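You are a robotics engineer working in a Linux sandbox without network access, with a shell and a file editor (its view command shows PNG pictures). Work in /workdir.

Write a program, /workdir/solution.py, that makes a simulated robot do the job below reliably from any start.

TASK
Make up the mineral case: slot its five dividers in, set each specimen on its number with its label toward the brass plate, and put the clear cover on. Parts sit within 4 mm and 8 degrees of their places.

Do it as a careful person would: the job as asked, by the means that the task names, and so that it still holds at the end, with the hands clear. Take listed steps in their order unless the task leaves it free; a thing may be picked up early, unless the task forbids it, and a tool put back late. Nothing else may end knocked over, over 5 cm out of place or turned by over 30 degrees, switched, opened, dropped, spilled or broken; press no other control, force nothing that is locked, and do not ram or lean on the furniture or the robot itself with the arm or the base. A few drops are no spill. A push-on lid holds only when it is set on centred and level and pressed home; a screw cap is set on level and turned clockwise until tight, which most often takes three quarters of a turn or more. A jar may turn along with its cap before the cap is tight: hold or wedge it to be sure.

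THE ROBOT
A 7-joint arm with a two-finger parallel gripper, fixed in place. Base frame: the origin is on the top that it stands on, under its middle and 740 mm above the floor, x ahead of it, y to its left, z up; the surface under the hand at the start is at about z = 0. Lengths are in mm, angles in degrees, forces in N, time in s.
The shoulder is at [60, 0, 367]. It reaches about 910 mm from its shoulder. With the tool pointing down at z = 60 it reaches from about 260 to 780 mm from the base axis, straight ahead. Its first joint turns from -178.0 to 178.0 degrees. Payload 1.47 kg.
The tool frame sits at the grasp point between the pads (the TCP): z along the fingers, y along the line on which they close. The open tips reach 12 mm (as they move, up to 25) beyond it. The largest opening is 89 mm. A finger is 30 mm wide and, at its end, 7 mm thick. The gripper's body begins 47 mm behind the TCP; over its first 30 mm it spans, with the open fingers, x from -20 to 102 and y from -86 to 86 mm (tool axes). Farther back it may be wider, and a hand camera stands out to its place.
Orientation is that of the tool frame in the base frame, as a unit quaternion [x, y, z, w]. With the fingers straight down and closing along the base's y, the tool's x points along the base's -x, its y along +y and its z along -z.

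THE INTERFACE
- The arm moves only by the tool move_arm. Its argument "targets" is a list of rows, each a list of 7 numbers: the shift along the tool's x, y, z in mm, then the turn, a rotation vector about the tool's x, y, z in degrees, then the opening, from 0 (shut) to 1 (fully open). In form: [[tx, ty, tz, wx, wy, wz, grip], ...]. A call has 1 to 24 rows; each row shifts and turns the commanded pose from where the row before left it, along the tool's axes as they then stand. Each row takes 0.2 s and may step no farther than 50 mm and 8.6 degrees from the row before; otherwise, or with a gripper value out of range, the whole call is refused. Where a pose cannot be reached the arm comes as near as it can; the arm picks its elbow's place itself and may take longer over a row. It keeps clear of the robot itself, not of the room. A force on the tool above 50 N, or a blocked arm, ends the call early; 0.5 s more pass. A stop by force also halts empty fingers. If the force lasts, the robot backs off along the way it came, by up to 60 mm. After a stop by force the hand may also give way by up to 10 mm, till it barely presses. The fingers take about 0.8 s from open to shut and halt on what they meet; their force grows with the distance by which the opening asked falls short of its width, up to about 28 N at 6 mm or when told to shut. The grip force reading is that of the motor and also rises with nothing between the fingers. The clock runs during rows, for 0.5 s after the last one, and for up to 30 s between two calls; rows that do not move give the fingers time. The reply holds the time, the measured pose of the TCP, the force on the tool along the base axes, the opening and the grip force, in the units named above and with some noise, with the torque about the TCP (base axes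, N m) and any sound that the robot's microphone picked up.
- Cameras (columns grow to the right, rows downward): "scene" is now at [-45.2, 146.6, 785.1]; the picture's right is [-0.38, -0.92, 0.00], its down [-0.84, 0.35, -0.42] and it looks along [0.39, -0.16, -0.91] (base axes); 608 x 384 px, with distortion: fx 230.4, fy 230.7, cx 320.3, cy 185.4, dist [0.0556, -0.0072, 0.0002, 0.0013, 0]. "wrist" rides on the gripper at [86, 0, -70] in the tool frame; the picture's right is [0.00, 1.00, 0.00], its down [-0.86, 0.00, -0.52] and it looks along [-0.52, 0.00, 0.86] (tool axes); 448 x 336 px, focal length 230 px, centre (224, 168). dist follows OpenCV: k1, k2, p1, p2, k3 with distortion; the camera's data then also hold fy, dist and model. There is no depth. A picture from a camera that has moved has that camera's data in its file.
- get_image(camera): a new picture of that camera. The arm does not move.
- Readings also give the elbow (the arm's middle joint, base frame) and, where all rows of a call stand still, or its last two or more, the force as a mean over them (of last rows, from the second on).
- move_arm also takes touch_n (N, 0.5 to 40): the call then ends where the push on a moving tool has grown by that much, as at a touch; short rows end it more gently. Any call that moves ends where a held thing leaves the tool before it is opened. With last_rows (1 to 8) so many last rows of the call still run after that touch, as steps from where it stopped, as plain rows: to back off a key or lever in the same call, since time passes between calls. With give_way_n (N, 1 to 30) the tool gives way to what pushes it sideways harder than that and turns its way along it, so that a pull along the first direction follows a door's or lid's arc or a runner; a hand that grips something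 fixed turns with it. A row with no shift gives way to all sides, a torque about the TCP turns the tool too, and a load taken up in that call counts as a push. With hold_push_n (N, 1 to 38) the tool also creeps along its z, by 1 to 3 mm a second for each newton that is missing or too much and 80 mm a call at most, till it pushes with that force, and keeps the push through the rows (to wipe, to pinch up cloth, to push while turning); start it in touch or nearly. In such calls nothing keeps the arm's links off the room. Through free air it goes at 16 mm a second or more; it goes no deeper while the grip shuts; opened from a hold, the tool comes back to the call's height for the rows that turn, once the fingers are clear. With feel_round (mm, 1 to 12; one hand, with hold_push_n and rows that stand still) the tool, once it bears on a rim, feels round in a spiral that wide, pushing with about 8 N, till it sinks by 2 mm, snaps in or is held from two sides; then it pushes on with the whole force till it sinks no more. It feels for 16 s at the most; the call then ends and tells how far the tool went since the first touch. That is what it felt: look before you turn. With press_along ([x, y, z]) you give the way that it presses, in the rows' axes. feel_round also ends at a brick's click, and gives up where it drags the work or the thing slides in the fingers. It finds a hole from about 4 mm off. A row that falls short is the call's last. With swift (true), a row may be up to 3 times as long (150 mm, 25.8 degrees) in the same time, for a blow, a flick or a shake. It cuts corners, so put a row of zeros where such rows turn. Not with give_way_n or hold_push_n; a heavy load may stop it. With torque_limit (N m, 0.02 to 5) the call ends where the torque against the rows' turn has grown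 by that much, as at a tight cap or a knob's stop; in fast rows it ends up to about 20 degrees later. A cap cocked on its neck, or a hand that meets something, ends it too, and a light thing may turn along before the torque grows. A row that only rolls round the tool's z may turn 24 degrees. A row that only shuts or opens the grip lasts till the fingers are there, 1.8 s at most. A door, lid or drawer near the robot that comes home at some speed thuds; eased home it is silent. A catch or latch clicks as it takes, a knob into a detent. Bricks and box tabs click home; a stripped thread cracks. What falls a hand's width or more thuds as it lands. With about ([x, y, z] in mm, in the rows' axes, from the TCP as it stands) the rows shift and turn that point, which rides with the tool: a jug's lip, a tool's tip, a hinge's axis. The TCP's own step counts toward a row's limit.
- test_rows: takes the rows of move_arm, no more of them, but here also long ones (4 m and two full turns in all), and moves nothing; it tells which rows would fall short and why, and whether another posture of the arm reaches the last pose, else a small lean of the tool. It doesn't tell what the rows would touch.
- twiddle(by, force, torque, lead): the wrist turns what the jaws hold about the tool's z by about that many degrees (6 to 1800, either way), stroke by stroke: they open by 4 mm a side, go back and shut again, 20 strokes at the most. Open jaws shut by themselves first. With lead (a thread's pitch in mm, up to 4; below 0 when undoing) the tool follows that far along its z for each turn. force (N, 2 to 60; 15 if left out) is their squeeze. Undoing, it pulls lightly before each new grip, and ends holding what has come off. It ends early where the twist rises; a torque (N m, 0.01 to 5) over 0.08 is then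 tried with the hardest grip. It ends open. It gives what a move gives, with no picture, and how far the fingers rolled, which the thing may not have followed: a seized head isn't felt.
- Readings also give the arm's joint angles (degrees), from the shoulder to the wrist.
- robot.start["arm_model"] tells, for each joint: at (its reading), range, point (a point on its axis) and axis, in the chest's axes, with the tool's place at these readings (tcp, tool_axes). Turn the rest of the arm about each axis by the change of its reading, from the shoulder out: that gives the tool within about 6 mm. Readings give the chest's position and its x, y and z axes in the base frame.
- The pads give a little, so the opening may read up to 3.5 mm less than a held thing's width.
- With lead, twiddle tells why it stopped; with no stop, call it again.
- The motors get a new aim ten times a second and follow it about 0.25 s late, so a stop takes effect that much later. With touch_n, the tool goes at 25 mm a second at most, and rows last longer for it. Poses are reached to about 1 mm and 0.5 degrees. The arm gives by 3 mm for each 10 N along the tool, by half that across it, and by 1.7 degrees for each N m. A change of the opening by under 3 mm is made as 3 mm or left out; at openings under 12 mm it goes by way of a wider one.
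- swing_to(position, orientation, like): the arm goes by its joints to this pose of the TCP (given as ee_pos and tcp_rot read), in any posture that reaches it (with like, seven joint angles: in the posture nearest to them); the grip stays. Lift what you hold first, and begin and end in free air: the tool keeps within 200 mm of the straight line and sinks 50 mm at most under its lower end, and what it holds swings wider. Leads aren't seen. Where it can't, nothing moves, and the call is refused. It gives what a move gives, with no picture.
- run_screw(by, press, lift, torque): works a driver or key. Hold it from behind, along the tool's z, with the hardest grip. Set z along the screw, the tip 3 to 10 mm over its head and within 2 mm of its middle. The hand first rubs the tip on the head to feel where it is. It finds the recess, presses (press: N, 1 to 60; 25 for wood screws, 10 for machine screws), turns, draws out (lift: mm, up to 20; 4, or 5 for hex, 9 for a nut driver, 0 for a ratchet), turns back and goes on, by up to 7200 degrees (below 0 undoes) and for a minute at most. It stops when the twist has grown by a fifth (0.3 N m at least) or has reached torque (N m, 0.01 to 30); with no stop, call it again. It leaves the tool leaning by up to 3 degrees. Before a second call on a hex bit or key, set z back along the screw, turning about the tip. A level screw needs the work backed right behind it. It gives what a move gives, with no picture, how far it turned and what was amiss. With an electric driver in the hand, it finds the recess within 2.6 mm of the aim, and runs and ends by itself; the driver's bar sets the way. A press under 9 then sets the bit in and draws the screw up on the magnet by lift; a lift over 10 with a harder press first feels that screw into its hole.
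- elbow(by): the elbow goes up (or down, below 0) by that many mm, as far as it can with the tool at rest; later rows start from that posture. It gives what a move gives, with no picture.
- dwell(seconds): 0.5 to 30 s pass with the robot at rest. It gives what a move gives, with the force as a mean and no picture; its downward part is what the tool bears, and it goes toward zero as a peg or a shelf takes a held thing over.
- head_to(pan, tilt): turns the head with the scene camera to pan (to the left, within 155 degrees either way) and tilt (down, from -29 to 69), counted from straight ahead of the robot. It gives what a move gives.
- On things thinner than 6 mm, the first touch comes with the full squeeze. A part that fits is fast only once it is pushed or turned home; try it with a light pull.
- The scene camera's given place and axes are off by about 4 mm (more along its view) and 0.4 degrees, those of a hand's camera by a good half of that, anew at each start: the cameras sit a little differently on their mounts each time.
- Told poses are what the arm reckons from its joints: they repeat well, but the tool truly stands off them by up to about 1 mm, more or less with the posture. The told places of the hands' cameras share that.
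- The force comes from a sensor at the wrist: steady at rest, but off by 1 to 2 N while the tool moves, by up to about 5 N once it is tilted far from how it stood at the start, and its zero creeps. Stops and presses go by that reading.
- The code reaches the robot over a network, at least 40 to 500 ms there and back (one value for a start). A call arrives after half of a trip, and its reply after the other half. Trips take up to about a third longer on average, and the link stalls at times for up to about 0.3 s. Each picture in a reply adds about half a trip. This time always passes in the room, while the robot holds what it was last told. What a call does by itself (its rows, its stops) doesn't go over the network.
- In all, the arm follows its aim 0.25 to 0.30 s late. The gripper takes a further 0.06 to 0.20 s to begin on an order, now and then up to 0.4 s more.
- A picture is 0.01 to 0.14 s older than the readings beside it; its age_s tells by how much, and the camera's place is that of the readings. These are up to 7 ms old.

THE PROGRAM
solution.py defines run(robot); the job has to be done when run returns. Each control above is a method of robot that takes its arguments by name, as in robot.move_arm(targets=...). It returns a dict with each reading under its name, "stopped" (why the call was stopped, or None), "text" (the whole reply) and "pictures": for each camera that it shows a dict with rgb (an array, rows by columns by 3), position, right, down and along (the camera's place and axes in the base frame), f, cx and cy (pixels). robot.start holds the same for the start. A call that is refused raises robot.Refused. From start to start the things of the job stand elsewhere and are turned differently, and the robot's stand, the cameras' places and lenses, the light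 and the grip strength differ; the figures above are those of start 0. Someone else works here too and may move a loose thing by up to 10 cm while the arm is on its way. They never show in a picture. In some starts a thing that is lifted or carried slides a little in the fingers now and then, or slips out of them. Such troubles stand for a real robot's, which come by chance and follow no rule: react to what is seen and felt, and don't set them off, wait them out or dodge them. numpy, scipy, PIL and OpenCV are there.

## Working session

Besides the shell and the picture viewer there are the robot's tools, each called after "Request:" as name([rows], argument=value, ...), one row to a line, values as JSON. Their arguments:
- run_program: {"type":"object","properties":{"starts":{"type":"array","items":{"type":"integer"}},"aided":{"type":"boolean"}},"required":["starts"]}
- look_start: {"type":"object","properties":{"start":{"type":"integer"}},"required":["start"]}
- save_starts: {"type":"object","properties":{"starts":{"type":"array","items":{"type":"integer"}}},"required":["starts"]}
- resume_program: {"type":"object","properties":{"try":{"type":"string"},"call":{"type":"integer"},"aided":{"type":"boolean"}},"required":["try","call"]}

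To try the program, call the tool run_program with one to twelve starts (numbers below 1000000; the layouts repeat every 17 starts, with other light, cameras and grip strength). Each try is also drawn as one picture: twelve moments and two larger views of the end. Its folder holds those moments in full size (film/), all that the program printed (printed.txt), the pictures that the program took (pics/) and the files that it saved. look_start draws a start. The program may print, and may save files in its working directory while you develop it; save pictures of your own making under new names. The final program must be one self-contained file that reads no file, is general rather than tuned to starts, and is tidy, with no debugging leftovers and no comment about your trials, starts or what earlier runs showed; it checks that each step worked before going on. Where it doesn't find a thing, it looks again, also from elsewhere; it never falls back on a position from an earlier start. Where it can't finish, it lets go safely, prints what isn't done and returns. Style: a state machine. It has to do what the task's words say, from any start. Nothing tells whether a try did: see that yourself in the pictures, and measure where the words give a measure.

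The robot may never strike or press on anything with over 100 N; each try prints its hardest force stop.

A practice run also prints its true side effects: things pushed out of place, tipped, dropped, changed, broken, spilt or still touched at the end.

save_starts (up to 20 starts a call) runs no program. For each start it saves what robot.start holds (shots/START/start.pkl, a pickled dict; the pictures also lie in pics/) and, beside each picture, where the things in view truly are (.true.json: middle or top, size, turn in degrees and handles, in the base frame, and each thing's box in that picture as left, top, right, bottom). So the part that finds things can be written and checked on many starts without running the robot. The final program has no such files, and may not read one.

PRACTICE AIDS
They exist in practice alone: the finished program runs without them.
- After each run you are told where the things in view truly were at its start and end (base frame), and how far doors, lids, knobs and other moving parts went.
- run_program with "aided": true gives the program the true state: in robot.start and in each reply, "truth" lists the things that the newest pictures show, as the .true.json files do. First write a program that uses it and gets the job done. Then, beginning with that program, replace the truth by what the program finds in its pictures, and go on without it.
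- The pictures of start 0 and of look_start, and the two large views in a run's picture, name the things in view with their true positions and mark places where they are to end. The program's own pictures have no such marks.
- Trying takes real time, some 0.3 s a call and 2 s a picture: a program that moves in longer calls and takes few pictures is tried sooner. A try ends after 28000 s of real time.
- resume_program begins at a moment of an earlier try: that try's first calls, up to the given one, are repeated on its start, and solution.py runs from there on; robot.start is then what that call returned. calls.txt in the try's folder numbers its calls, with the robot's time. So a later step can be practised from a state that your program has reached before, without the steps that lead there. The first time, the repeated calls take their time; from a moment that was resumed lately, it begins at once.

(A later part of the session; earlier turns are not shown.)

```bash
cd /workdir && ls && wc -l src/*.py && cat build.py devwrap.py off.py && cat src/a_geometry.py src/b_room.py
```

```text
L.py
Q.pkl
build.py
cal.pkl
collect.py
devwrap.py
kin_check.py
labels.pkl
mont.py
montage.py
off.py
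pics
runs
shots
solution.py
src
start0
survey_test.py
t1.py
t10.py
t11.pkl
t11.py
t12.py
t13.py
t14.py
t2.py
t3.py
t4.py
t5.py
t6.py
t7.py
t8.py
t9.py
tab.py
view
x.py
  196 src/a_geometry.py
  195 src/b_room.py
  132 src/c_see.py
  139 src/d_fit.py
   32 src/dev.py
  131 src/e_parts.py
  197 src/f_find.py
  197 src/g_plan.py
   63 src/kin.py
   88 src/m_arm.py
  264 src/n_scene.py
  211 src/p_job.py
 1845 total
import glob,sys,base64,re
def lib(extra=()):
    return ''.join(open(f).read() for f in sorted(glob.glob('/workdir/src/[a-z]_*.py')))
if __name__=='__main__':
    src=lib(); args=sys.argv[1:]
    if args==['final']:
        src=re.sub(r'(?m)^ *log(_\w+)?\(.*\n','',src)
    else:
        res=[a for a in args if a.endswith('.pkl')]
        src+='\n_RESUME=%r\n'%(base64.b64encode(open(res[0],'rb').read()) if res else None)
        for f in args:
            if f.endswith('.py'): src+='\n\n'+open(f).read()
    compile(src,'solution','exec')
    open('/workdir/solution.py','w').write(src)
import pickle as _pickle, time as _time
_LOG=open('log.txt','w'); np.set_printoptions(precision=1,suppress=True,linewidth=220)
def log(*a): print('[%d]'%SPY.n,*[('%.2f'%x if isinstance(x,(float,np.floating)) else x) for x in a],file=_LOG,flush=True)
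class _Spy:
    def __init__(s,r): s.r=r; s.start=r.start; s.Refused=r.Refused; s.rec=[('start',{},r.start)]; s.n=0; s.truth=[]; s.seen=[]; s.f=open('trace.txt','w')
    def __getattr__(s,name):
        def call(**kw):
            try: o=getattr(s.r,name)(**kw)
            except s.Refused as e:
                print('   REFUSED',name,e,file=s.f,flush=True); raise
            s.n+=1; s.rec.append((name,kw,o))
            if 'truth' in o and name=='get_image': s.truth=o['truth']; s.seen=o['truth']+s.seen[:400]
            if 'ee_pos' in o: print(s.n,name,o['t'],o['ee_pos'],'q',np.round(o['joint angles']).astype(int).tolist(),'F',o['wrist_force'],o['wrist_torque'],'gap',o['finger_gap'],o['grasp_force'],(o['stopped'] or '')[:90],[l for l in o['text'].split('\n') if 'sound' in l or 'hear' in l] or '',file=s.f,flush=True)
            else: print(s.n,name,o['text'][:200],file=s.f,flush=True)
            return o
        return call
_run=run
def run(robot):
    global SPY
    SPY=_Spy(robot)
    try: _resume(SPY) if _RESUME else _run(SPY)
    except Exception:
        import traceback; log(traceback.format_exc()); print('CRASH')
    finally: _pickle.dump(SPY.rec,open('rec.pkl','wb'))

def err(p,T=None,recent=False):
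    T=p.T if T is None else T
    key=MINERALS[p.number][0] if p.kind=='specimen' and p.number is not None else p.kind
    c=[t for t in (SPY.truth if recent else SPY.seen) if key in t['name'] and ('cover' in t['name'])==(key=='cover')]
    if not c: return None
    t=min(c,key=lambda t:np.linalg.norm(t['centre'][:2]-T[:2,3])) if key in('short','specimen') else c[0]
    h=t['size'][2]/2
    return np.r_[apply(T,(0,0,(CRYSTALS[p.number][0]/2 if p.kind=='specimen' and p.number is not None else h)))-t['centre'],wrap(yaw_of(T)-t['yaw'],360 if p.kind=='specimen' else 180),tilt_of(T),t['tilt']]
def log_parts(S):
    for p in S.parts: log(' ',p,p.T[:3,3],round(yaw_of(p.T),1),len(p.pictures),err(p))
def log_state(J):
    S=J.scene
    _pickle.dump(dict(bench=S.room.bench,leaflet=S.room.leaflet.__dict__,case=S.case,scale=S.scale,mount=J.arm.mount,q=J.arm.q,grip=J.arm.grip,parts=[(p.kind,p.number,p.T,p.seated) for p in S.parts]),open('state%04d.pkl'%SPY.n,'wb'))

def _resume(robot):
    import base64
    d=_pickle.loads(base64.b64decode(_RESUME))
    J=Job.__new__(Job); J.arm=arm=Arm(robot); arm.mount=d['mount']; arm.grip=d['grip']
    _fb,_P=find_bench,Picture
    globals()['find_bench']=lambda p:(1,d['bench']); globals()['Picture']=lambda *a,**k:None
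    st=robot.start; robot.start=dict(st,pictures=dict(scene=None,wrist=None))
    J.__init__(robot); globals()['find_bench']=_fb; globals()['Picture']=_P
    J.arm.mount=d['mount']; J.arm.grip=d['grip']; S=J.scene; S.room.slack=0; S.room.leaflet.__dict__=d['leaflet']; S.scale=d['scale']; S.shapes=make_shapes(S.scale)
    S.expect_anything(False); S.case=d['case']; S.place_case(d['case'])
    for k,n,T,seated in d['parts']:
        p=Part(k,T); p.number=n; p.seated=seated; S.parts.append(p); S.place(p,T)
    J.run(J.choose)
_OFF=False
def log_offset(part,plan):
    if not _OFF or not plan.final: return np.eye(4)
    o={'short':[(2.5,0,0),(0,2.8,0),(-2,-2.5,0),(0,0,2)],'long':[(2,2,0)],'cover':[(3,3,1)],'specimen':[(2.5,0,0),(0,2.5,0),(-3,3,0),(0,0,4),(2,-2,3),(0,0,0),(-3.5,0,0),(0,-3.5,0),(0,0,0),(0,0,0)]}[part.kind][part.number]
    log('  OFFSET',o); return upright(o[0],o[1],0,o[2])
_OFF=True
from functools import lru_cache

import cv2
import numpy as np
from scipy import ndimage
from scipy.optimize import least_squares, linear_sum_assignment
from scipy.spatial.transform import Rotation

# ---------------------------------------------------------------- geometry


def rot(axis, angle):
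    """Rotation matrices about a coordinate axis (0, 1, 2) for angles of any shape."""
    a = np.radians(np.asarray(angle, float))
    i, j = (axis + 1) % 3, (axis + 2) % 3
    m = np.zeros(a.shape + (3, 3))
    m[..., axis, axis] = 1
    m[..., i, i] = m[..., j, j] = np.cos(a)
    m[..., j, i] = np.sin(a)
    m[..., i, j] = -np.sin(a)
    return m


def pose(R=np.eye(3), p=(0, 0, 0)):
    T = np.eye(4)
    T[:3, :3], T[:3, 3] = R, p
    return T


def upright(x, y, z, yaw=0.0):
    return pose(rot(2, yaw), (x, y, z))


def inv(T):
    return pose(T[:3, :3].T, -T[:3, :3].T @ T[:3, 3])


def apply(T, points):
    return np.asarray(points, float) @ T[:3, :3].T + T[:3, 3]


def shifted(T, offset):
    """The pose moved along the base axes."""
    return pose(T[:3, :3], T[:3, 3] + offset)


def raised(T, height):
    return shifted(T, (0, 0, height))


def from_vector(v):
    """The pose for a shift and a rotation vector."""
    return pose(cv2.Rodrigues(np.radians(np.asarray(v[3:6], float)))[0], v[:3])


def turn_of(T):
    return Rotation.from_matrix(T[:3, :3]).as_rotvec(degrees=True)


def between(A, B, share):
    """The pose at this share of the straight way from A to B."""
    step = inv(A) @ B
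    return A @ from_vector(share * np.r_[step[:3, 3], turn_of(step)])


def yaw_of(T):
    return np.degrees(np.arctan2(T[1, 0] - T[0, 1], T[0, 0] + T[1, 1]))


def tilt_of(T):
    return np.degrees(np.arccos(np.clip(T[2, 2], -1, 1)))


def apart(A, B):
    """Level distance between two poses."""
    return np.linalg.norm(A[:2, 3] - B[:2, 3])


def wrap(angle, period=360):
    return (np.asarray(angle) + period / 2) % period - period / 2


def unit(v):
    return v / np.linalg.norm(v, axis=-1, keepdims=True)


def tool_down(yaw, lean=0.0):
    """Fingers down, closing along the turned y; a lean tips them towards the camera's side."""
    return rot(2, yaw) @ np.diag([-1.0, 1, -1]) @ rot(1, lean)


# ---------------------------------------------------------------- the arm

SHOULDER = np.array([60.0, 0, 367])
JOINT_AXES = (2, 1, 2, 1, 2, 1, 2)
LINKS = np.array([[0, 0, 0], [0, 0, 293], [52.5, 0, 0], [-77.5, 0, 342.5], [0, 0, 0], [-76, 0, 97], [0, 0, 149.8]])
LIMITS = np.array([[-175, 175], [-116, 118], [-175, 175], [-3, 181], [-175, 175], [-95, 178], [-175, 175]], float)
FLANGE_TO_TOOL = np.diag([-1.0, -1, 1])
FULL_OPENING = 89.0
CAMERA_IN_TOOL = pose(np.array([[0, -0.8565, -0.5162], [1, 0, 0], [0, -0.5162, 0.8565]]), (86, 0, -70))


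def link_frames(q):
    """Axes and origins of the seven joints and of the tool, for rows of joint angles."""
    q = np.atleast_2d(q)
    R, p = np.tile(np.eye(3), (len(q), 1, 1)), np.tile(SHOULDER, (len(q), 1))
    axes, origins = [], []
    for k in range(7):
        R = R @ rot(JOINT_AXES[k], q[:, k])
        axes.append(R)
        origins.append(p)
        p = p + R @ LINKS[k]
    return np.stack(axes + [R @ FLANGE_TO_TOOL], 1), np.stack(origins + [p], 1)


def tool_pose(q):
    R, p = link_frames(q)
    return pose(R[0, 7], p[0, 7])


def postures(T, step=3.0):
    """All postures that reach a tool pose, sampled over the last joint's angle."""
    q7 = np.arange(-171, 171.1, step)
    R6 = T[:3, :3] @ FLANGE_TO_TOOL @ rot(2, -q7)
    reach = T[:3, 3] - R6 @ (LINKS[5] + LINKS[6]) - SHOULDER
    upper, fore = LINKS[1] + LINKS[2], LINKS[3]
    bend = ((reach ** 2).sum(1) - upper @ upper - fore @ fore) / (2 * np.linalg.norm(upper) * np.linalg.norm(fore))
    q4 = np.degrees(np.arccos(np.clip(bend, -1, 1)) + np.arctan2(upper[0], upper[2]) - np.arctan2(fore[0], fore[2]))
    reach4 = rot(1, -q4) @ upper + fore
    reach6 = np.einsum('nji,nj->ni', R6, reach)
    sin5 = -reach6[:, 1] / reach4[:, 0]
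    ok = (np.abs(bend) < 1) & (np.abs(sin5) < 1)
    q7, R6, q4, reach4, reach6, sin5 = (v[ok] for v in (q7, R6, q4, reach4, reach6, sin5))
    found = []
    for q5 in (np.degrees(np.arcsin(sin5)), wrap(180 - np.degrees(np.arcsin(sin5)))):
        q6 = wrap(np.degrees(np.arctan2(reach4[:, 0] * np.cos(np.radians(q5)), reach4[:, 2])
                             - np.arctan2(reach6[:, 0], reach6[:, 2])))
        R3 = R6 @ rot(1, -q6) @ rot(2, -q5) @ rot(1, -q4)
        q1 = np.degrees(np.arctan2(R3[:, 1, 2], R3[:, 0, 2]))
        q2 = np.degrees(np.arccos(np.clip(R3[:, 2, 2], -1, 1)))
        q3 = np.degrees(np.arctan2(R3[:, 2, 1], -R3[:, 2, 0]))
        found.append(np.stack([q1, q2, q3, q4, q5, q6, q7], 1))
        found.append(np.stack([wrap(q1 + 180), -q2, wrap(q3 + 180), q4, q5, q6, q7], 1))
    q = np.concatenate(found)
    return q[((q > LIMITS[:, 0] + 3) & (q < LIMITS[:, 1] - 3)).all(1)]


def follow(q, T):
    """The postures nearest to the rows of q that reach T, and which of them do."""
    q = np.array(np.atleast_2d(q), float)
    for _ in range(12):
        R, p = link_frames(q)
        turn = Rotation.from_matrix(T[:3, :3] @ R[:, 7].transpose(0, 2, 1)).as_rotvec()
        error = np.hstack([(T[:3, 3] - p[:, 7]) / 300, turn])
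        size = np.linalg.norm(error, axis=1, keepdims=True)
        if size.max() < 2e-4:
            break
        axes = np.stack([R[:, k, :, JOINT_AXES[k]] for k in range(7)], 1)
        J = np.concatenate([np.cross(axes, p[:, 7:] - p[:, :7]) / 300, axes], 2)
        error *= np.minimum(1, 0.25 / (size + 1e-9))
        q += np.degrees(J @ np.linalg.solve(J.transpose(0, 2, 1) @ J + 1e-3 * np.eye(6), error[..., None]))[..., 0]
    return q, size[:, 0] < 2e-3


def strain(q):
    """How awkward postures are: near a joint's end, stretched out, or with the elbow off to a side."""
    room = np.minimum(q - LIMITS[:, 0], LIMITS[:, 1] - q)
    cost = (np.maximum(0, 14 - room) ** 2).sum(1) / 40 + np.maximum(0, 55 - q[:, 3]) ** 2 / 150
    cost += np.maximum(0, q[:, 3] - 162) / 8 + np.maximum(0, -q[:, 5] - 10) / 10
    return cost + (q[:, 2] / 60) ** 2 + (q[:, 4] / 70) ** 2 + np.maximum(0, -q[:, 1] - 25) / 10


def tip_reach(gap):
    """How far the fingertips stand beyond the TCP at an opening."""
    return float(np.interp(gap, (0, 18, 30, 45, 67, 89), (24.2, 25, 24.8, 23.4, 19.2, 12)))


@lru_cache(None)
def hand_spheres(gap):
    """The hand as rows of x, y, z, radius in the tool frame."""
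    half, tip = gap / 2, tip_reach(gap)
    finger = [(x, half + y, tip - 2, 2) for x in np.linspace(-13, 13, 7) for y in (2, 5)]
    finger += [(x, half + 3.5, tip - 8.5, 3.5) for x in (-11.5, -4, 4, 11.5)]
    finger += [(x, half + 7, tip - back, 7) for x in (-8, 8) for back in (19, 31, 43)]
    finger += [(0, half + 9, tip - 54, 14), (0, min(half + 40, 72), tip - 68, 12), (0, 26, -74, 30), (0, 20, -110, 36)]
    finger = np.array(finger, float)
    rest = [(0, 0, -155, 40), (-38, 0, -106, 24), (97, 0, -84, 24), (60, 0, -110, 14)]
    return np.vstack([finger, finger * (1, -1, 1, 1), rest])


# Rows of link, x, y, z, radius; those from ARM_NEAR_HAND on can meet the robot's own column.
ARM_SPHERES = np.array([
    (1, 0, 0, 130, 58), (1, 0, 0, 220, 58), (3, 0, 35, 0, 60), (3, 0, -35, 0, 60), (3, -65, 0, 80, 58),
    (3, -77, 0, 165, 52), (4, 0, 35, -90, 46), (4, 0, -35, -90, 46), (5, 0, 40, 0, 45), (5, 0, -40, 0, 45),
    (5, 0, 0, 0, 45), (5, -76, 0, 0, 46), (5, -76, 0, 50, 44)], float)
ARM_NEAR_HAND = 5


# ---------------------------------------------------------------- keeping clear of things

OWN_MARGIN = 17.0       # what the arm keeps from the robot's own stand
ROOM_MARGIN = 12.0      # ... and from the walls and the leaflet
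WALL_SIDE, WALL_BACK, BENCH_FRONT = 600.0, 378.0, -420.0    # from the middle of the mat
LEAFLET_FOOT, LEAFLET_SLOPE, LEAFLET_RATIO = 178.0, 54.5, 0.78


class Box:
    def __init__(self, T, low, high):
        low, high = np.asarray(low, float), np.asarray(high, float)
        self.T, self.half = T @ pose(p=(low + high) / 2), (high - low) / 2
        extent = np.abs(self.T[:3, :3]) @ self.half
        self.low, self.high = self.T[:3, 3] - extent, self.T[:3, 3] + extent

    def distance(self, points):
        d = np.abs((points - self.T[:3, 3]) @ self.T[:3, :3]) - self.half
        return np.linalg.norm(np.maximum(d, 0), axis=-1) + np.minimum(d.max(-1), 0)

    def hides(self, eye, points):
        """Which points lie behind the box as seen from the eye."""
        back = inv(self.T)
        start = apply(back, eye)
        ray = apply(back, points) - start
        ray = np.where(np.abs(ray) < 1e-6, 1e-6, ray)
        a, b = (-self.half - start) / ray, (self.half - start) / ray
        enter, leave = np.minimum(a, b).max(-1), np.maximum(a, b).min(-1)
        return (enter < leave) & (enter < 1) & (leave > 0)


PLATE = Box(np.eye(4), (-135, -135, 70), (135, 195, 100))
COLUMN = Box(np.eye(4), (10, -55, 100), (110, 55, 420))


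def post_distance(points, x, y, top, radius):
    above = np.maximum(points[..., 2] - top, 0)
    return np.sqrt((points[..., 0] - x) ** 2 + (points[..., 1] - y) ** 2 + above ** 2) - radius


def stand_distance(points):
    return np.minimum(PLATE.distance(points), post_distance(points, SHOULDER[0], 0, SHOULDER[2], 50))


def pole_distance(points):
    return post_distance(points, -100, 160, 850, 32)


class Room:
    """The bench with its walls and leaflet, and the loose things on it as lists of boxes by name.

    slack is extra room left to the walls and the leaflet while their places are known only roughly.
    """

    def __init__(self, bench):
        self.bench, self.slack, self.things = bench, 60.0, {}
        self.set_leaflet(bench @ upright(0, LEAFLET_FOOT, 0), 420)

    @property
    def table(self):
        return self.bench[2, 3]

    def set_leaflet(self, foot, width):
        board = foot @ pose(rot(0, LEAFLET_SLOPE))
        self.leaflet = Box(board, (-width / 2, 0, -200), (width / 2, LEAFLET_RATIO * width, 0))

    def fixed_distance(self, points):
        local = apply(inv(self.bench), points)
        walls = np.minimum(WALL_SIDE - np.abs(local[..., 0]), WALL_BACK - local[..., 1])
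        return np.minimum(walls, self.leaflet.distance(points)) - self.slack

    def on_bench(self, points, inset=0.0):
        """Which points lie over the open top of the bench."""
        level = np.concatenate([points[..., :2], np.full(points.shape[:-1] + (1,), self.table + 5)], -1)
        return ((self.fixed_distance(level) + self.slack > inset) & (np.hypot(points[..., 0], points[..., 1]) > 115)
                & (apply(inv(self.bench), points)[..., 1] > BENCH_FRONT + inset))

    def things_distance(self, points, ignore=()):
        """Distance to the nearest loose thing or the table, exact up to 40 mm."""
        nearest = points[..., 2] - self.table
        low = nearest < 125
        close = points[low]
        if len(close):
            best, first, last = nearest[low], close.min(0) - 40, close.max(0) + 40
            for name, boxes in self.things.items():
                for box in () if name in ignore else boxes:
                    if (box.low < last).all() and (box.high > first).all():
                        best = np.minimum(best, box.distance(close))
            nearest[low] = best
        return nearest

    def hand_clearance(self, R, p, gap, margin, ignore=(), load=None):
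        """Room to spare around the hand and its load at tool poses; margin is asked from loose things."""
        spheres = hand_spheres(round(gap * 2) / 2)
        points = np.einsum('nij,mj->nmi', R, spheres[:, :3]) + p[:, None]
        spare = np.minimum(np.minimum(stand_distance(points), pole_distance(points)) - OWN_MARGIN,
                           self.fixed_distance(points) - ROOM_MARGIN)
        spare = (np.minimum(spare, self.things_distance(points, ignore) - margin) - spheres[:, 3]).min(1)
        if load is not None:
            points = np.einsum('nij,mj->nmi', R, load) + p[:, None]
            loose = self.things_distance(points, ignore)
            hard = np.minimum(stand_distance(points), self.fixed_distance(points))
            spare = np.minimum(spare, np.minimum(loose - margin, hard - min(margin, 3)).min(1))
        return spare

    def clearance_at(self, T, gap, margin, ignore=(), load=None):
        return self.hand_clearance(T[None, :3, :3], T[None, :3, 3], gap, margin, ignore, load)[0]

    def arm_clearance(self, q):
        R, p = link_frames(q)
        link = ARM_SPHERES[:, 0].astype(int)
        points = np.einsum('nmij,mj->nmi', R[:, link], ARM_SPHERES[:, 1:4]) + p[:, link]
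        spare = np.minimum(self.fixed_distance(points) - ROOM_MARGIN, points[..., 2] - self.table - 80)
        spare = np.minimum(spare, pole_distance(points) - OWN_MARGIN)
        near = points[:, ARM_NEAR_HAND:]
        spare[:, ARM_NEAR_HAND:] = np.minimum(spare[:, ARM_NEAR_HAND:], stand_distance(near) - OWN_MARGIN)
        return (spare - ARM_SPHERES[:, 4]).min(1)

    def hidden(self, eye, points):
        return PLATE.hides(eye, points) | COLUMN.hides(eye, points) | self.leaflet.hides(eye, points)

    def posture(self, poses, near=None):
        """The easiest posture for the first pose from which the others are reached too: (cost, angles) or None."""
        q = postures(poses[0])
        if not len(q):
            return None
        cost = strain(q) + (0 if near is None else np.abs(q - near).sum(1) / 250)
        best = np.argsort(cost)[:90]
        q, cost = q[best], cost[best]
        spare = self.arm_clearance(q)
        q, cost, spare = q[spare > 0], cost[spare > 0], spare[spare > 0]
        if not len(q):
            return None
        now = q
        for T in poses[1:]:
            now, reached = follow(now, T)
            reached &= ((now > LIMITS[:, 0] + 2) & (now < LIMITS[:, 1] - 2)).all(1)
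            spare = np.minimum(spare, np.where(reached, self.arm_clearance(now), -1))
            cost = np.maximum(cost, strain(now))
        cost = np.where(spare > 0, cost + np.maximum(0, 20 - spare) / 8, np.inf)
        best = np.argmin(cost)
        return (cost[best], q[best]) if np.isfinite(cost[best]) else None

    def way_is_clear(self, way, gap, load):
        """Whether the straight legs in the joints between these postures are free and keep a load upright.

        Only near the two ends may the arm be as close to things as it is there.
        """
        legs = [np.linspace(a, b, int(np.abs(b - a).max() / 2.0) + 3) for a, b in zip(way, way[1:])]
        q = np.concatenate(legs)
        R, p = (frames[:, 7] for frames in link_frames(q))
        if load is not None and (R[:, 2] @ R[[0, -1], 2].T).max(1).min() < np.cos(np.radians(12)):
            return False
        for leg in np.split(p, np.cumsum([len(leg) for leg in legs])[:-1]):
            astray = np.linalg.norm(leg - np.linspace(leg[0], leg[-1], len(leg)), axis=1).max()
            if astray > 150 or leg[:, 2].min() < min(leg[0, 2], leg[-1, 2]) - 35:
                return False
        travel = np.r_[0, np.cumsum(np.linalg.norm(np.diff(p, axis=0), axis=1))]

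        def enough(spare, wanted):
            leaving = min(spare[0], wanted) - 1.5 + travel / 8
            arriving = min(spare[-1], wanted) - 1.5 + (travel[-1] - travel) / 8
            return (spare >= np.minimum(np.minimum(leaving, arriving), wanted)).all()

        return enough(self.arm_clearance(q), 10) and enough(self.hand_clearance(R, p, gap, 8, load=load), 6)

    def route(self, start, goal, gap, load=None):
        """Postures to pass on the way from start to goal, the goal included; None if no way is found."""
        if self.way_is_clear([start, goal], gap, load):
            return [goal]
        A, B = tool_pose(start), tool_pose(goal)
        rng = np.random.default_rng(0)
        patterns = ((0.5,), (0.0,), (1.0,), (0.3, 0.7), (0.0, 1.0), (0.0, 0.5, 1.0), (0.2, 0.4, 0.6, 0.8))
        for trial in range(420):
            spread, way = 20 + 0.7 * trial, [start]
            for share in patterns[trial % len(patterns)]:
                q = start + share * (goal - start)
                T = tool_pose(q)
                if load is not None:
                    up = T[:3, :3] @ (A[2, :3] + share * (B[2, :3] - A[2, :3]))
                    T[:3, :3] = Rotation.align_vectors([(0, 0, 1)], [up])[0].as_matrix() @ T[:3, :3]
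                place = A[:3, 3] + share * (B[:3, 3] - A[:3, 3])
                to_middle = apply(self.bench, (0, -40, 0))[:2] - place[:2]
                outward = unit(place[:2] - SHOULDER[:2]) * max(0, 340 - np.linalg.norm(place[:2] - SHOULDER[:2]))
                pull = rng.random() * np.clip(outward + 0.5 * rng.random() * to_middle, -2 * spread, 2 * spread)
                T[:3, 3] = place + np.r_[pull + rng.normal(0, spread / 4, 2), rng.random() * spread]
                q, reached = follow(q + rng.normal(0, spread / 12, 7), T)
                if not reached[0] or (q < LIMITS[:, 0] + 3).any() or (q > LIMITS[:, 1] - 3).any():
                    break
                way.append(q[0])
            else:
                if self.way_is_clear(way + [goal], gap, load):
                    return way[1:] + [goal]
        return None
```

```bash
cd /workdir && cat src/c_see.py src/d_fit.py src/e_parts.py
```

```text
# ---------------------------------------------------------------- pictures

# What the fingers hide in the hand camera's picture: boxes of x, y (from the pad's face) and z (from the tip).
FINGER_BOXES = (((-16, -1, -14), (16, 8, 1)), ((-16, -1, -50), (16, 15, -11)), ((-18, -9, -75), (18, 24, -45)),
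                ((-12, 0, -85), (12, 55, -55)))


def corners(low, high):
    return np.array([(x, y, z) for x in (low[0], high[0]) for y in (low[1], high[1]) for z in (low[2], high[2])], float)


class Picture:
    """A camera's picture with its pose; gap is the opening of the fingers in a hand camera's picture."""

    def __init__(self, data, mount=np.eye(4), gap=None):
        self.data, self.gap = data, gap
        right, along = unit(np.asarray(data['right'], float)), unit(np.asarray(data['along'], float))
        axes = Rotation.from_matrix(np.stack([right, data['down'], along], 1)).as_matrix()
        self.told = pose(axes, data['position'])
        self.mount = mount
        self.rgb = np.asarray(data['rgb'], np.float32)
        self.log = np.log(self.rgb + 6)
        self.free = np.ones(self.rgb.shape[:2], np.uint8)
        if gap is not None:
            for side in (1, -1):
                for low, high in FINGER_BOXES:
                    box = (corners(low, high) + (0, gap / 2, tip_reach(gap))) * (1, side, 1)
                    outline = self.pixels(apply(inv(CAMERA_IN_TOOL @ mount), box))
                    cv2.fillConvexPoly(self.free, cv2.convexHull(np.int32(np.round(outline))), 0)
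            self.free = cv2.erode(self.free, np.ones((5, 5), np.uint8))

    @property
    def camera(self):
        return self.told @ self.mount

    @property
    def eye(self):
        return self.camera[:3, 3]

    def pixels(self, local):
        """Pixel coordinates of points in the camera's own axes."""
        data = self.data
        depth = np.maximum(local[..., 2], 1.0)
        x, y = local[..., 0] / depth, local[..., 1] / depth
        if 'dist' in data:
            k1, k2, p1, p2, k3 = data['dist']
            r2 = np.minimum(x * x + y * y, 4)
            gain = 1 + r2 * (k1 + r2 * (k2 + r2 * k3))
            x, y = x * gain + 2 * p1 * x * y + p2 * (r2 + 2 * x * x), y * gain + p1 * (r2 + 2 * y * y) + 2 * p2 * x * y
        return np.stack([data['cx'] + data['f'] * x, data['cy'] + data.get('fy', data['f']) * y], -1) - 0.5

    def project(self, points):
        return self.pixels(apply(inv(self.camera), points))

    def sample(self, image, uv, border=cv2.BORDER_REPLICATE, method=cv2.INTER_LINEAR):
        flat = np.clip(uv.reshape(-1, uv.shape[-2], 2), -1e4, 1e4).astype(np.float32)
        out = cv2.remap(image, flat[..., 0], flat[..., 1], method, borderMode=border)
        return out.reshape(uv.shape[:-1] + image.shape[2:])

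    def shows(self, uv):
        return self.sample(self.free, uv, cv2.BORDER_CONSTANT) > 0

    def covers(self, points, room):
        """Which points are in plain view."""
        ahead = (points - self.eye) @ self.camera[:3, 2] > 30
        return ahead & self.shows(self.project(points)) & ~room.hidden(self.eye, points)

    def flatten(self, grid, room=None):
        """The logarithms of the colours at a grid of points, and which of the points are in view."""
        uv = self.project(grid)
        seen = self.shows(uv)
        if room is not None:
            seen &= ~room.hidden(self.eye, grid)
        return self.sample(self.log, uv), seen


def plane_grid(T, width, height, step):
    """Points in a pose's xy plane: columns run along its x, rows along its y."""
    x = (np.arange(int(width / step) | 1) - (int(width / step) | 1) // 2) * step
    y = (np.arange(int(height / step) | 1) - (int(height / step) | 1) // 2) * step
    return apply(T, np.stack(np.meshgrid(x, y, [0.0]), -1)[:, :, 0])


def oblong(x0, y0, x1, y1):
    return [(x0, y0), (x1, y0), (x1, y1), (x0, y1)]


def circle(radius, count=12):
    return radius / np.cos(np.pi / count) * rot(2, np.arange(count) * 360 / count)[:, :2, 0]


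def sides_of(outline, inside_higher=True):
    """The sides of an outline, each with the higher values to its left."""
    sides = list(zip(outline, np.roll(outline, -1, 0)))
    return sides if inside_higher else [side[::-1] for side in sides]


def slopes(channel, seen, blur, strong):
    """The direction in which a channel rises, of length near 1 at clear edges, as an image of x and y."""
    smooth = cv2.GaussianBlur(channel, (0, 0), blur)
    g = np.stack([cv2.Sobel(smooth, cv2.CV_32F, 1, 0), cv2.Sobel(smooth, cv2.CV_32F, 0, 1)], -1) / 8
    inner = cv2.erode(seen.astype(np.uint8), np.ones((5, 5), np.uint8))
    return g / np.sqrt((g ** 2).sum(-1, keepdims=True) + strong ** 2) * inner[..., None], inner


def outline_scores(slope, sides, yaw, step):
    """At every place, how well the channel rises to the left of these sides, turned by yaw (1 at best)."""
    turn = rot(2, yaw)[:2, :2]
    half = int(np.abs(np.reshape(sides, (-1, 2)) @ turn.T).max() / step) + 2
    kernel, count = np.zeros((2 * half + 1, 2 * half + 1, 2), np.float32), 0
    for a, b in np.array(sides, float):
        n = int(np.linalg.norm(b - a) / step) + 1
        points = np.rint((a + (b - a) * (np.arange(n)[:, None] + 0.5) / n) @ turn.T / step).astype(int) + half
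        np.add.at(kernel, (points[:, 1], points[:, 0]), turn @ unit(np.array([a[1] - b[1], b[0] - a[0]])))
        count += n
    return sum(cv2.filter2D(slope[..., k], -1, kernel[..., k] / count, borderType=cv2.BORDER_CONSTANT) for k in (0, 1))


def peaks(slope, sides, yaws, grid, least, spacing):
    """The places on a grid where an outline matches, best first: (score, pose)."""
    step = np.linalg.norm(grid[0, 1] - grid[0, 0])
    heading = np.degrees(np.arctan2(*(grid[0, 1] - grid[0, 0])[1::-1]))
    best, turn = np.full(grid.shape[:2], -1, np.float32), np.zeros(grid.shape[:2])
    for yaw in yaws:
        score = outline_scores(slope, sides, yaw, step)
        turn[score > best] = yaw
        best = np.maximum(best, score)
    tops = np.argwhere((best > least) & (best == ndimage.maximum_filter(best, 2 * int(spacing / step) + 1)))
    found = [(best[tuple(at)], upright(*grid[tuple(at)], heading + turn[tuple(at)])) for at in tops]
    return sorted(found, key=lambda peak: -peak[0])


# ---------------------------------------------------------------- fitting edge models to pictures

BRIGHTER, DARKER, EITHER, UNSEEN = 1, -1, 0, 2     # how a thing or its top face stands out at an edge
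UP = np.array([0.0, 0, 1])


def prism_edges(outline, bottom, top, silhouette, rim, corner=UNSEEN, foot=None):
    """Edges of an upright prism as (start, end, left face, right face, look as an outline, look between faces)."""
    edges, count = [], len(outline)
    points = np.c_[outline, np.zeros(count)]
    for k in range(count):
        a, b, c = points[k], points[(k + 1) % count], points[(k + 2) % count]
        side, following = unit(np.cross(b - a, UP)), unit(np.cross(c - b, UP))
        edges.append((a + top * UP, b + top * UP, UP, side, silhouette, rim))
        edges.append((a + bottom * UP, b + bottom * UP, side, -UP, silhouette if foot is None else foot, UNSEEN))
        edges.append((b + bottom * UP, b + top * UP, side, following, silhouette, corner))
    return edges


def patch_edges(outline, height, look):
    """Edges of a flat, level patch."""
    points = np.c_[outline, np.full(len(outline), height)]
    return [(a, b, UP, UP, UNSEEN, look) for a, b in zip(points, np.roll(points, -1, 0))]


class Shape:
    """A thing's edges, cut into short pieces, and the solid boxes (low, high) that can hide them."""

    def __init__(self, edges, solids=(), piece=7.0, scale=1.0, contrast=0.07):
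        self.contrast, rows = contrast, []
        for number, (a, b, *rest) in enumerate(edges):
            a, b = scale * np.asarray(a, float), scale * np.asarray(b, float)
            count = max(1, round(np.linalg.norm(b - a) / piece))
            rows += [(a + (b - a) * (k + 0.5) / count, (b - a) / count / 2, *rest, number) for k in range(count)]
        self.middle, self.half, self.left, self.right, self.outline, self.inner, self.edge = map(np.array, zip(*rows))
        self.solids = [scale * np.array(solid, float) for solid in solids]


def edge_evidence(shape, T, picture, pivot, spread, hiders):
    """Looks across every visible piece for steps in colour.

    Gives the pieces' numbers, their motion in pixels per unit of the pose, and the steps' places and strengths.
    """
    eye = apply(inv(T), picture.eye)
    sight = unit(eye - shape.middle)
    left, right = (sight * shape.left).sum(1), (sight * shape.right).sum(1)
    look = np.where((left > 0) & (right > 0), shape.inner, shape.outline)
    sign = np.where(left > 0, look, -look)
    middle, half = apply(T, shape.middle), shape.half @ T[:3, :3].T
    visible = (np.maximum(left, right) > 0.03) & (look != UNSEEN)
    visible &= (middle - picture.eye) @ picture.camera[:3, 2] > 30
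    lifted = middle + 0.6 * unit(picture.eye - middle)
    for box in [Box(T, *solid) for solid in shape.solids] + list(hiders):
        visible &= ~box.hides(picture.eye, lifted)
    centre = picture.project(middle)
    along = (picture.project(middle + half) - picture.project(middle - half)) / 2
    visible &= np.linalg.norm(along, axis=1) > 0.7
    visible &= picture.shows(centre[:, None] + along[:, None] * np.array([-0.8, 0.8])[:, None]).all(1)
    index = np.flatnonzero(visible)
    if not len(index):
        return index, np.zeros((0, 6)), np.zeros((0, 5)), np.zeros((0, 5))
    middle, centre, along, sign = middle[index], centre[index], along[index], sign[index]
    across = unit(along[:, ::-1] * (1, -1))
    axes = pivot[:3, :3].T[:, None]
    motion = np.concatenate([axes + 0 * middle, np.radians(1) * np.cross(axes, middle - pivot[:3, 3])])
    J = ((picture.project(middle + 0.1 * motion) - centre) * across).sum(-1).T / 0.1
    reach = np.clip(2.2 * np.linalg.norm(J * spread, axis=1).max(), 0, 36) + 4
    offsets = np.arange(-np.ceil(reach), np.ceil(reach) + 0.1, 0.5)
    uv = (centre[:, None, None] + along[:, None, None] * np.linspace(-0.9, 0.9, 11)[:, None, None]
          + across[:, None, None] * offsets[:, None])
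    profile = picture.sample(picture.rgb, uv, method=cv2.INTER_CUBIC).mean(1)
    slope = ndimage.gaussian_filter1d(profile, 1.2, axis=1, order=1, mode='nearest') * 2
    step = np.where(sign[:, None] == EITHER, np.sqrt((slope ** 2).mean(2)), sign[:, None] * slope.mean(2))
    contrast = step / (ndimage.gaussian_filter1d(profile.mean(2), 3, axis=1, mode='nearest') + 25)
    before, here, after = step[:, :-2], step[:, 1:-1], step[:, 2:]
    peak = (here > before) & (here >= after) & picture.shows(uv[:, 5, 1:-1])
    strength = np.where(peak, np.maximum(contrast[:, 1:-1], 0), 0)
    strength = strength ** 1.5 / (strength ** 1.5 + shape.contrast ** 1.5)
    place = offsets[1:-1] + 0.25 * (before - after) / np.minimum(before - 2 * here + after, -1e-6)
    best = np.argsort(-strength, axis=1)[:, :5]
    return index, J, np.take_along_axis(place, best, 1) * peak.any(), np.take_along_axis(strength, best, 1)


class Fit:
    """The pose at which a shape's edges agree best with pictures, near a guess.

    spread gives the guess's doubt along and about the pivot's axes. quality is the share of the visible
    edges that were found, count the number of visible pieces, doubt what is left of the spread.
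    """

    def __init__(self, shape, guess, pictures, spread, pivot=None, hiders=()):
        pivot = guess if pivot is None else pivot
        spread = np.maximum(np.asarray(spread, float), 1e-3)
        self.T, self.quality, self.count, self.move, self.doubt = guess, 0.0, 0, np.zeros(6), spread
        for starts, window in ((self.scattered, spread), (self.along_axes, spread), (None, np.minimum(spread, 0.6))):
            frame = pivot @ from_vector(self.move)
            found = [edge_evidence(shape, self.T, picture, frame, window, hiders) for picture in pictures]
            self.pieces, self.J, self.place, self.strength = (np.concatenate(part) for part in zip(*found))
            if len(self.J) < 4:
                return
            moves, blur = starts(spread) if starts else (np.zeros((1, 6)), 0.8)
            for width in np.geomspace(blur, 0.55, 6):
                agree = self.agreement(moves, width)
                share = agree / (agree.sum(-1, keepdims=True) + 0.12) / (0.6 * width + 0.1) ** 2
                normal = np.einsum('cp,pi,pj->cij', share.sum(-1), self.J, self.J) + np.diag(spread ** -2)
                pull = (share * self.place).sum(-1) @ self.J - self.move / spread ** 2
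                moves = np.linalg.solve(normal, pull[..., None])[..., 0]
            agree = self.agreement(moves, 0.75).max(-1)
            best = np.argmax(agree.sum(-1) - 0.1 * (((self.move + moves) / spread) ** 2).sum(1))
            self.move = self.move + moves[best]
            self.T = pivot @ from_vector(self.move) @ inv(pivot) @ guess
        self.agree = agree[best]
        self.quality, self.count = self.agree.mean(), len(self.J)
        self.doubt = np.sqrt(np.diag(np.linalg.inv(normal[best])))

    def agreement(self, moves, width):
        return self.strength * np.exp(-0.5 * ((self.place - (moves @ self.J.T)[..., None]) / width) ** 2)

    def most_promising(self, moves, blur):
        offsets = np.arange(-45, 45.1, 0.25)
        table = (self.strength[:, None] * np.exp(-0.5 * ((self.place[:, None] - offsets[:, None]) / blur) ** 2)).max(-1)
        column = np.clip(np.rint((moves @ self.J.T + 45) * 4).astype(int), 0, len(offsets) - 1)
        score = table[np.arange(len(self.J)), column].sum(1)
        return np.vstack([np.zeros(6), moves[np.argsort(-score)[:24]]]), blur

    def scattered(self, spread):
        """Starting moves picked from random ones, and how far off they may still be in pixels."""
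        reach = np.sqrt(((self.J * spread) ** 2).mean(0))
        blur = np.clip((np.prod(np.maximum(reach, 1)) / 40) ** (1 / max((reach > 1).sum(), 1)), 1.0, 3.5)
        return self.most_promising(np.random.default_rng(1).normal(size=(2000, 6)) * spread, blur)

    def along_axes(self, spread):
        """Starting moves along each axis alone, which find the few edges that fix it."""
        reach = np.abs(self.J * spread).max(0)
        moves = [np.eye(6)[k] * (step * spread[k] - self.move[k]) for k in np.flatnonzero(reach > 0.5)
                 for step in np.linspace(-2.5, 2.5, int(min(reach[k], 14) * 3) + 2)]
        return np.array([np.zeros(6)] + moves), 1.0


# ---------------------------------------------------------------- the parts (each frame lies under the part's middle)

PITCH, FLOOR, WALL_TOP = 48.0, 6.0, 19.0
WELL, WALLS, PLINTH = (-118.6, -46.8, 118.6, 46.8), (-128.0, -56.0, 128.0, 56.0), (-136.0, -76.0, 136.0, 64.0)
WALL_CHAMFER, BRASS_PLATE = 2.5, (-50.0, -73.8, 50.0, -61.6)
DIGITS = np.array([(-96.08, 22.56), (-48.27, 23.16), (0.73, 23.81), (48.84, 23.38), (95.40, 23.98),
                   (-96.72, -24.09), (-47.92, -20.81), (-0.40, -23.91), (47.85, -23.55), (96.55, -24.51)])
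DIVIDER_HEIGHT, DIVIDER_HALF = 18.0, 1.5
HALF_LENGTH = {'short': 49.7, 'long': 121.7}
BASE_HALF, BASE_HEIGHT, CRYSTAL_Y = 21.25, 10.8, 5.0
LABEL, LABEL_Y = (-20.1, -20.4, 20.1, -10.4), -15.4
COVER, COVER_TOP, KNOB_RADIUS, KNOB_TOP = (-131.5, -59.5, 131.5, 59.5), 43.5, 10.7, 66.0

# Each mineral's name, the colour of its crystal against the label's paper (log of red/green, green/blue and
# brightness) and the ink on its label in three bands from left to right.
MINERALS = (
    ('talc', (-0.03, 0.03, -0.1), '13686410000374137522574585443246545530'
     '00385111111485115866852583101385000100' '14695111124697432699522584111267434530'),
    ('gypsum', (0.06, 0.12, -0.1), '13321002333202321321123332233322333320'
     '02552036325425843764555565662567988961' '02442013433234344555545543442345633641'),
    ('calcite', (0.33, 0.5, -0.3), '02331002333231133443223332331231243320'
     '02473048312268874951277123771671495320' '13442014544226632542235553454564464320'),
    ('fluorite', (0.19, -0.55, -0.5), '01221121123332333223332312222122123210'
     '36861386468326747985379967656365266420' '02431244445324435545554555434444333320'),
    ('apatite', (-0.79, 0.0, -0.6), '03441023113332112422422411321331244331'
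     '15564016887478565788724833831761496420' '15531012673266564477446755644664465431'),
    ('feldspar', (0.26, 0.03, -0.2), '01221121123333333343233333222322332221'
     '27762386479657845877977879877998797851' '02321244455555645777667767765564455531'),
    ('quartz', (0.04, 0.03, -0.5), '01200001478312332121122221221121122220'
     '04731037636879458588885887951473267420' '24783126757667237438952786874685446851'),
    ('topaz', (0.11, 0.74, -0.35), '14555200026412565553463113532365675431'
     '26666200038526831277796575786851256310' '15665201468755765664586575368521356851'),
    ('corundum', (0.77, -0.16, -0.8), '01100111111111111111111122211121111110'
     '37841543474467777755788887458846899983' '13310233222323333323444344443422343231'),
    ('diamond', (-0.08, 0.03, -1.0), '02211210122212221122222212211212222210'
     '03646562264577668758988884377868874650' '12312331144433335434434434433422343310'),
)

# Each crystal's height and the ways to pinch it: the turn of the closing line from the specimen's y,
# the width there, and how much less steady that grip is.
CRYSTALS = (
    (37, ((0, 23.5, 0.5), (90, 26, 0.5))),
    (37, ((0, 14.5, 0), (90, 24, 6))),
    (34, ((0, 20.5, 0), (90, 24, 6))),
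    (34, ((0, 22, 0), (90, 22, 0))),
    (37, ((90, 21, 0), (30, 21, 0.3), (150, 21, 0.3))),
    (37, ((0, 18, 0), (90, 24, 0))),
    (39, ((90, 18, 0), (30, 18, 0.3), (150, 18, 0.3))),
    (38, ((0, 18, 0), (90, 24, 0.5))),
    (36, ((90, 21.5, 0), (30, 21.5, 0.3), (150, 21.5, 0.3))),
    (34, ((0, 23, 0.5), (90, 28, 0.5))),
)


def slab(outline, bottom, top):
    return (*outline[:2], bottom), (*outline[2:], top)


def wall_slabs(inset=0.0):
    (x0, y0, x1, y1), (left, front, right, back) = WALLS, WELL
    walls = np.array([(x0, y0, x1, front), (x0, back, x1, y1), (x0, y0, left, y1), (right, y0, x1, y1)])
    return [slab(wall, FLOOR, WALL_TOP - 2 * inset) for wall in walls + inset * np.array([1, 1, -1, -1])]


def make_shapes(scale):
    """The edge models of all kinds of part."""
    square = oblong(-BASE_HALF, -BASE_HALF, BASE_HALF, BASE_HALF)
    specimen = prism_edges(square, 0, BASE_HEIGHT, DARKER, BRIGHTER) + patch_edges(oblong(*LABEL), BASE_HEIGHT, BRIGHTER)
    shapes = {'specimen': Shape(specimen, [slab((-10, -4, 10, 14), BASE_HEIGHT, 34)], 6, scale)}
    t, top = DIVIDER_HALF + 0.08, DIVIDER_HEIGHT - 0.2
    for kind, half in HALF_LENGTH.items():
        edges = prism_edges(oblong(-half, -t, half, t), 0, top, EITHER, BRIGHTER)
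        if kind == 'short':
            edges += patch_edges(oblong(-2.6, -t, 2.6, t), top, DARKER)[1::2]
        shapes[kind] = Shape(edges, (), 9, scale)
    knob = [edge for k, edge in enumerate(prism_edges(circle(KNOB_RADIUS), COVER_TOP, KNOB_TOP, EITHER, EITHER)) if k % 3 == 0]
    shapes['cover'] = Shape(patch_edges(oblong(*COVER), COVER_TOP, EITHER) + knob, (), 14, scale, contrast=0.025)
    case = prism_edges(oblong(*PLINTH), 0, FLOOR - 0.5, EITHER, UNSEEN)
    case += prism_edges(oblong(*WELL)[::-1], FLOOR, WALL_TOP - WALL_CHAMFER, DARKER, UNSEEN)
    case += patch_edges(oblong(*BRASS_PLATE), FLOOR + 0.4, EITHER)
    shapes['case'] = Shape(case, wall_slabs(1.2), 9, scale)
    return shapes


class Part:
    """A loose part: where it stands, where it belongs (its seat's number) and how far it has got."""

    def __init__(self, kind, T):
        self.kind, self.T = kind, T
        self.number = 0 if kind in ('long', 'cover') else None
        self.pictures = []      # close views of it where it stands now
        self.seated = False
        self.failures = 0
        self.shunned = []

    def __str__(self):
        if self.kind == 'specimen':
            return 'a specimen' if self.number is None else f'specimen {self.number + 1} ({MINERALS[self.number][0]})'
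        return 'the cover' if self.kind == 'cover' else f'a {self.kind} divider'

    def slabs(self):
        """The part's bulk as boxes (low, high) in its own frame; the first is the one that it stands on."""
        if self.kind == 'specimen':
            top = 39 if self.number is None else CRYSTALS[self.number][0]
            return [slab((-BASE_HALF, -BASE_HALF, BASE_HALF, BASE_HALF), 0, BASE_HEIGHT),
                    slab((-13.5, CRYSTAL_Y - 11, 13.5, CRYSTAL_Y + 11), BASE_HEIGHT, top)]
        if self.kind == 'cover':
            return [slab(COVER, 0, COVER_TOP), slab((-11, -11, 11, 11), COVER_TOP, KNOB_TOP)]
        half = HALF_LENGTH[self.kind]
        return [slab((-half, -DIVIDER_HALF, half, DIVIDER_HALF), 0, DIVIDER_HEIGHT)]

    def boxes(self, T=None):
        return [Box(self.T if T is None else T, *bulk) for bulk in self.slabs()]

    def underside(self):
        """Points along the rim of the part's underside, in its own frame."""
        low, high = self.slabs()[0]
        sides = sides_of(np.array(oblong(*low[:2], *high[:2])))
        points = np.vstack([np.linspace(a, b, int(np.linalg.norm(b - a) / 22) + 1, endpoint=False) for a, b in sides])
        return np.c_[points, np.zeros(len(points))]


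def seat_in_case(kind, number, scale):
    """Where a part belongs, in the case's frame."""
    if kind == 'short':
        return upright((number - 1.5) * PITCH * scale, 0, FLOOR, 90)
    if kind == 'specimen':
        return upright((number % 5 - 2) * PITCH * scale, (0.5 - number // 5) * PITCH * scale, FLOOR)
    return upright(0, 0, FLOOR)
```

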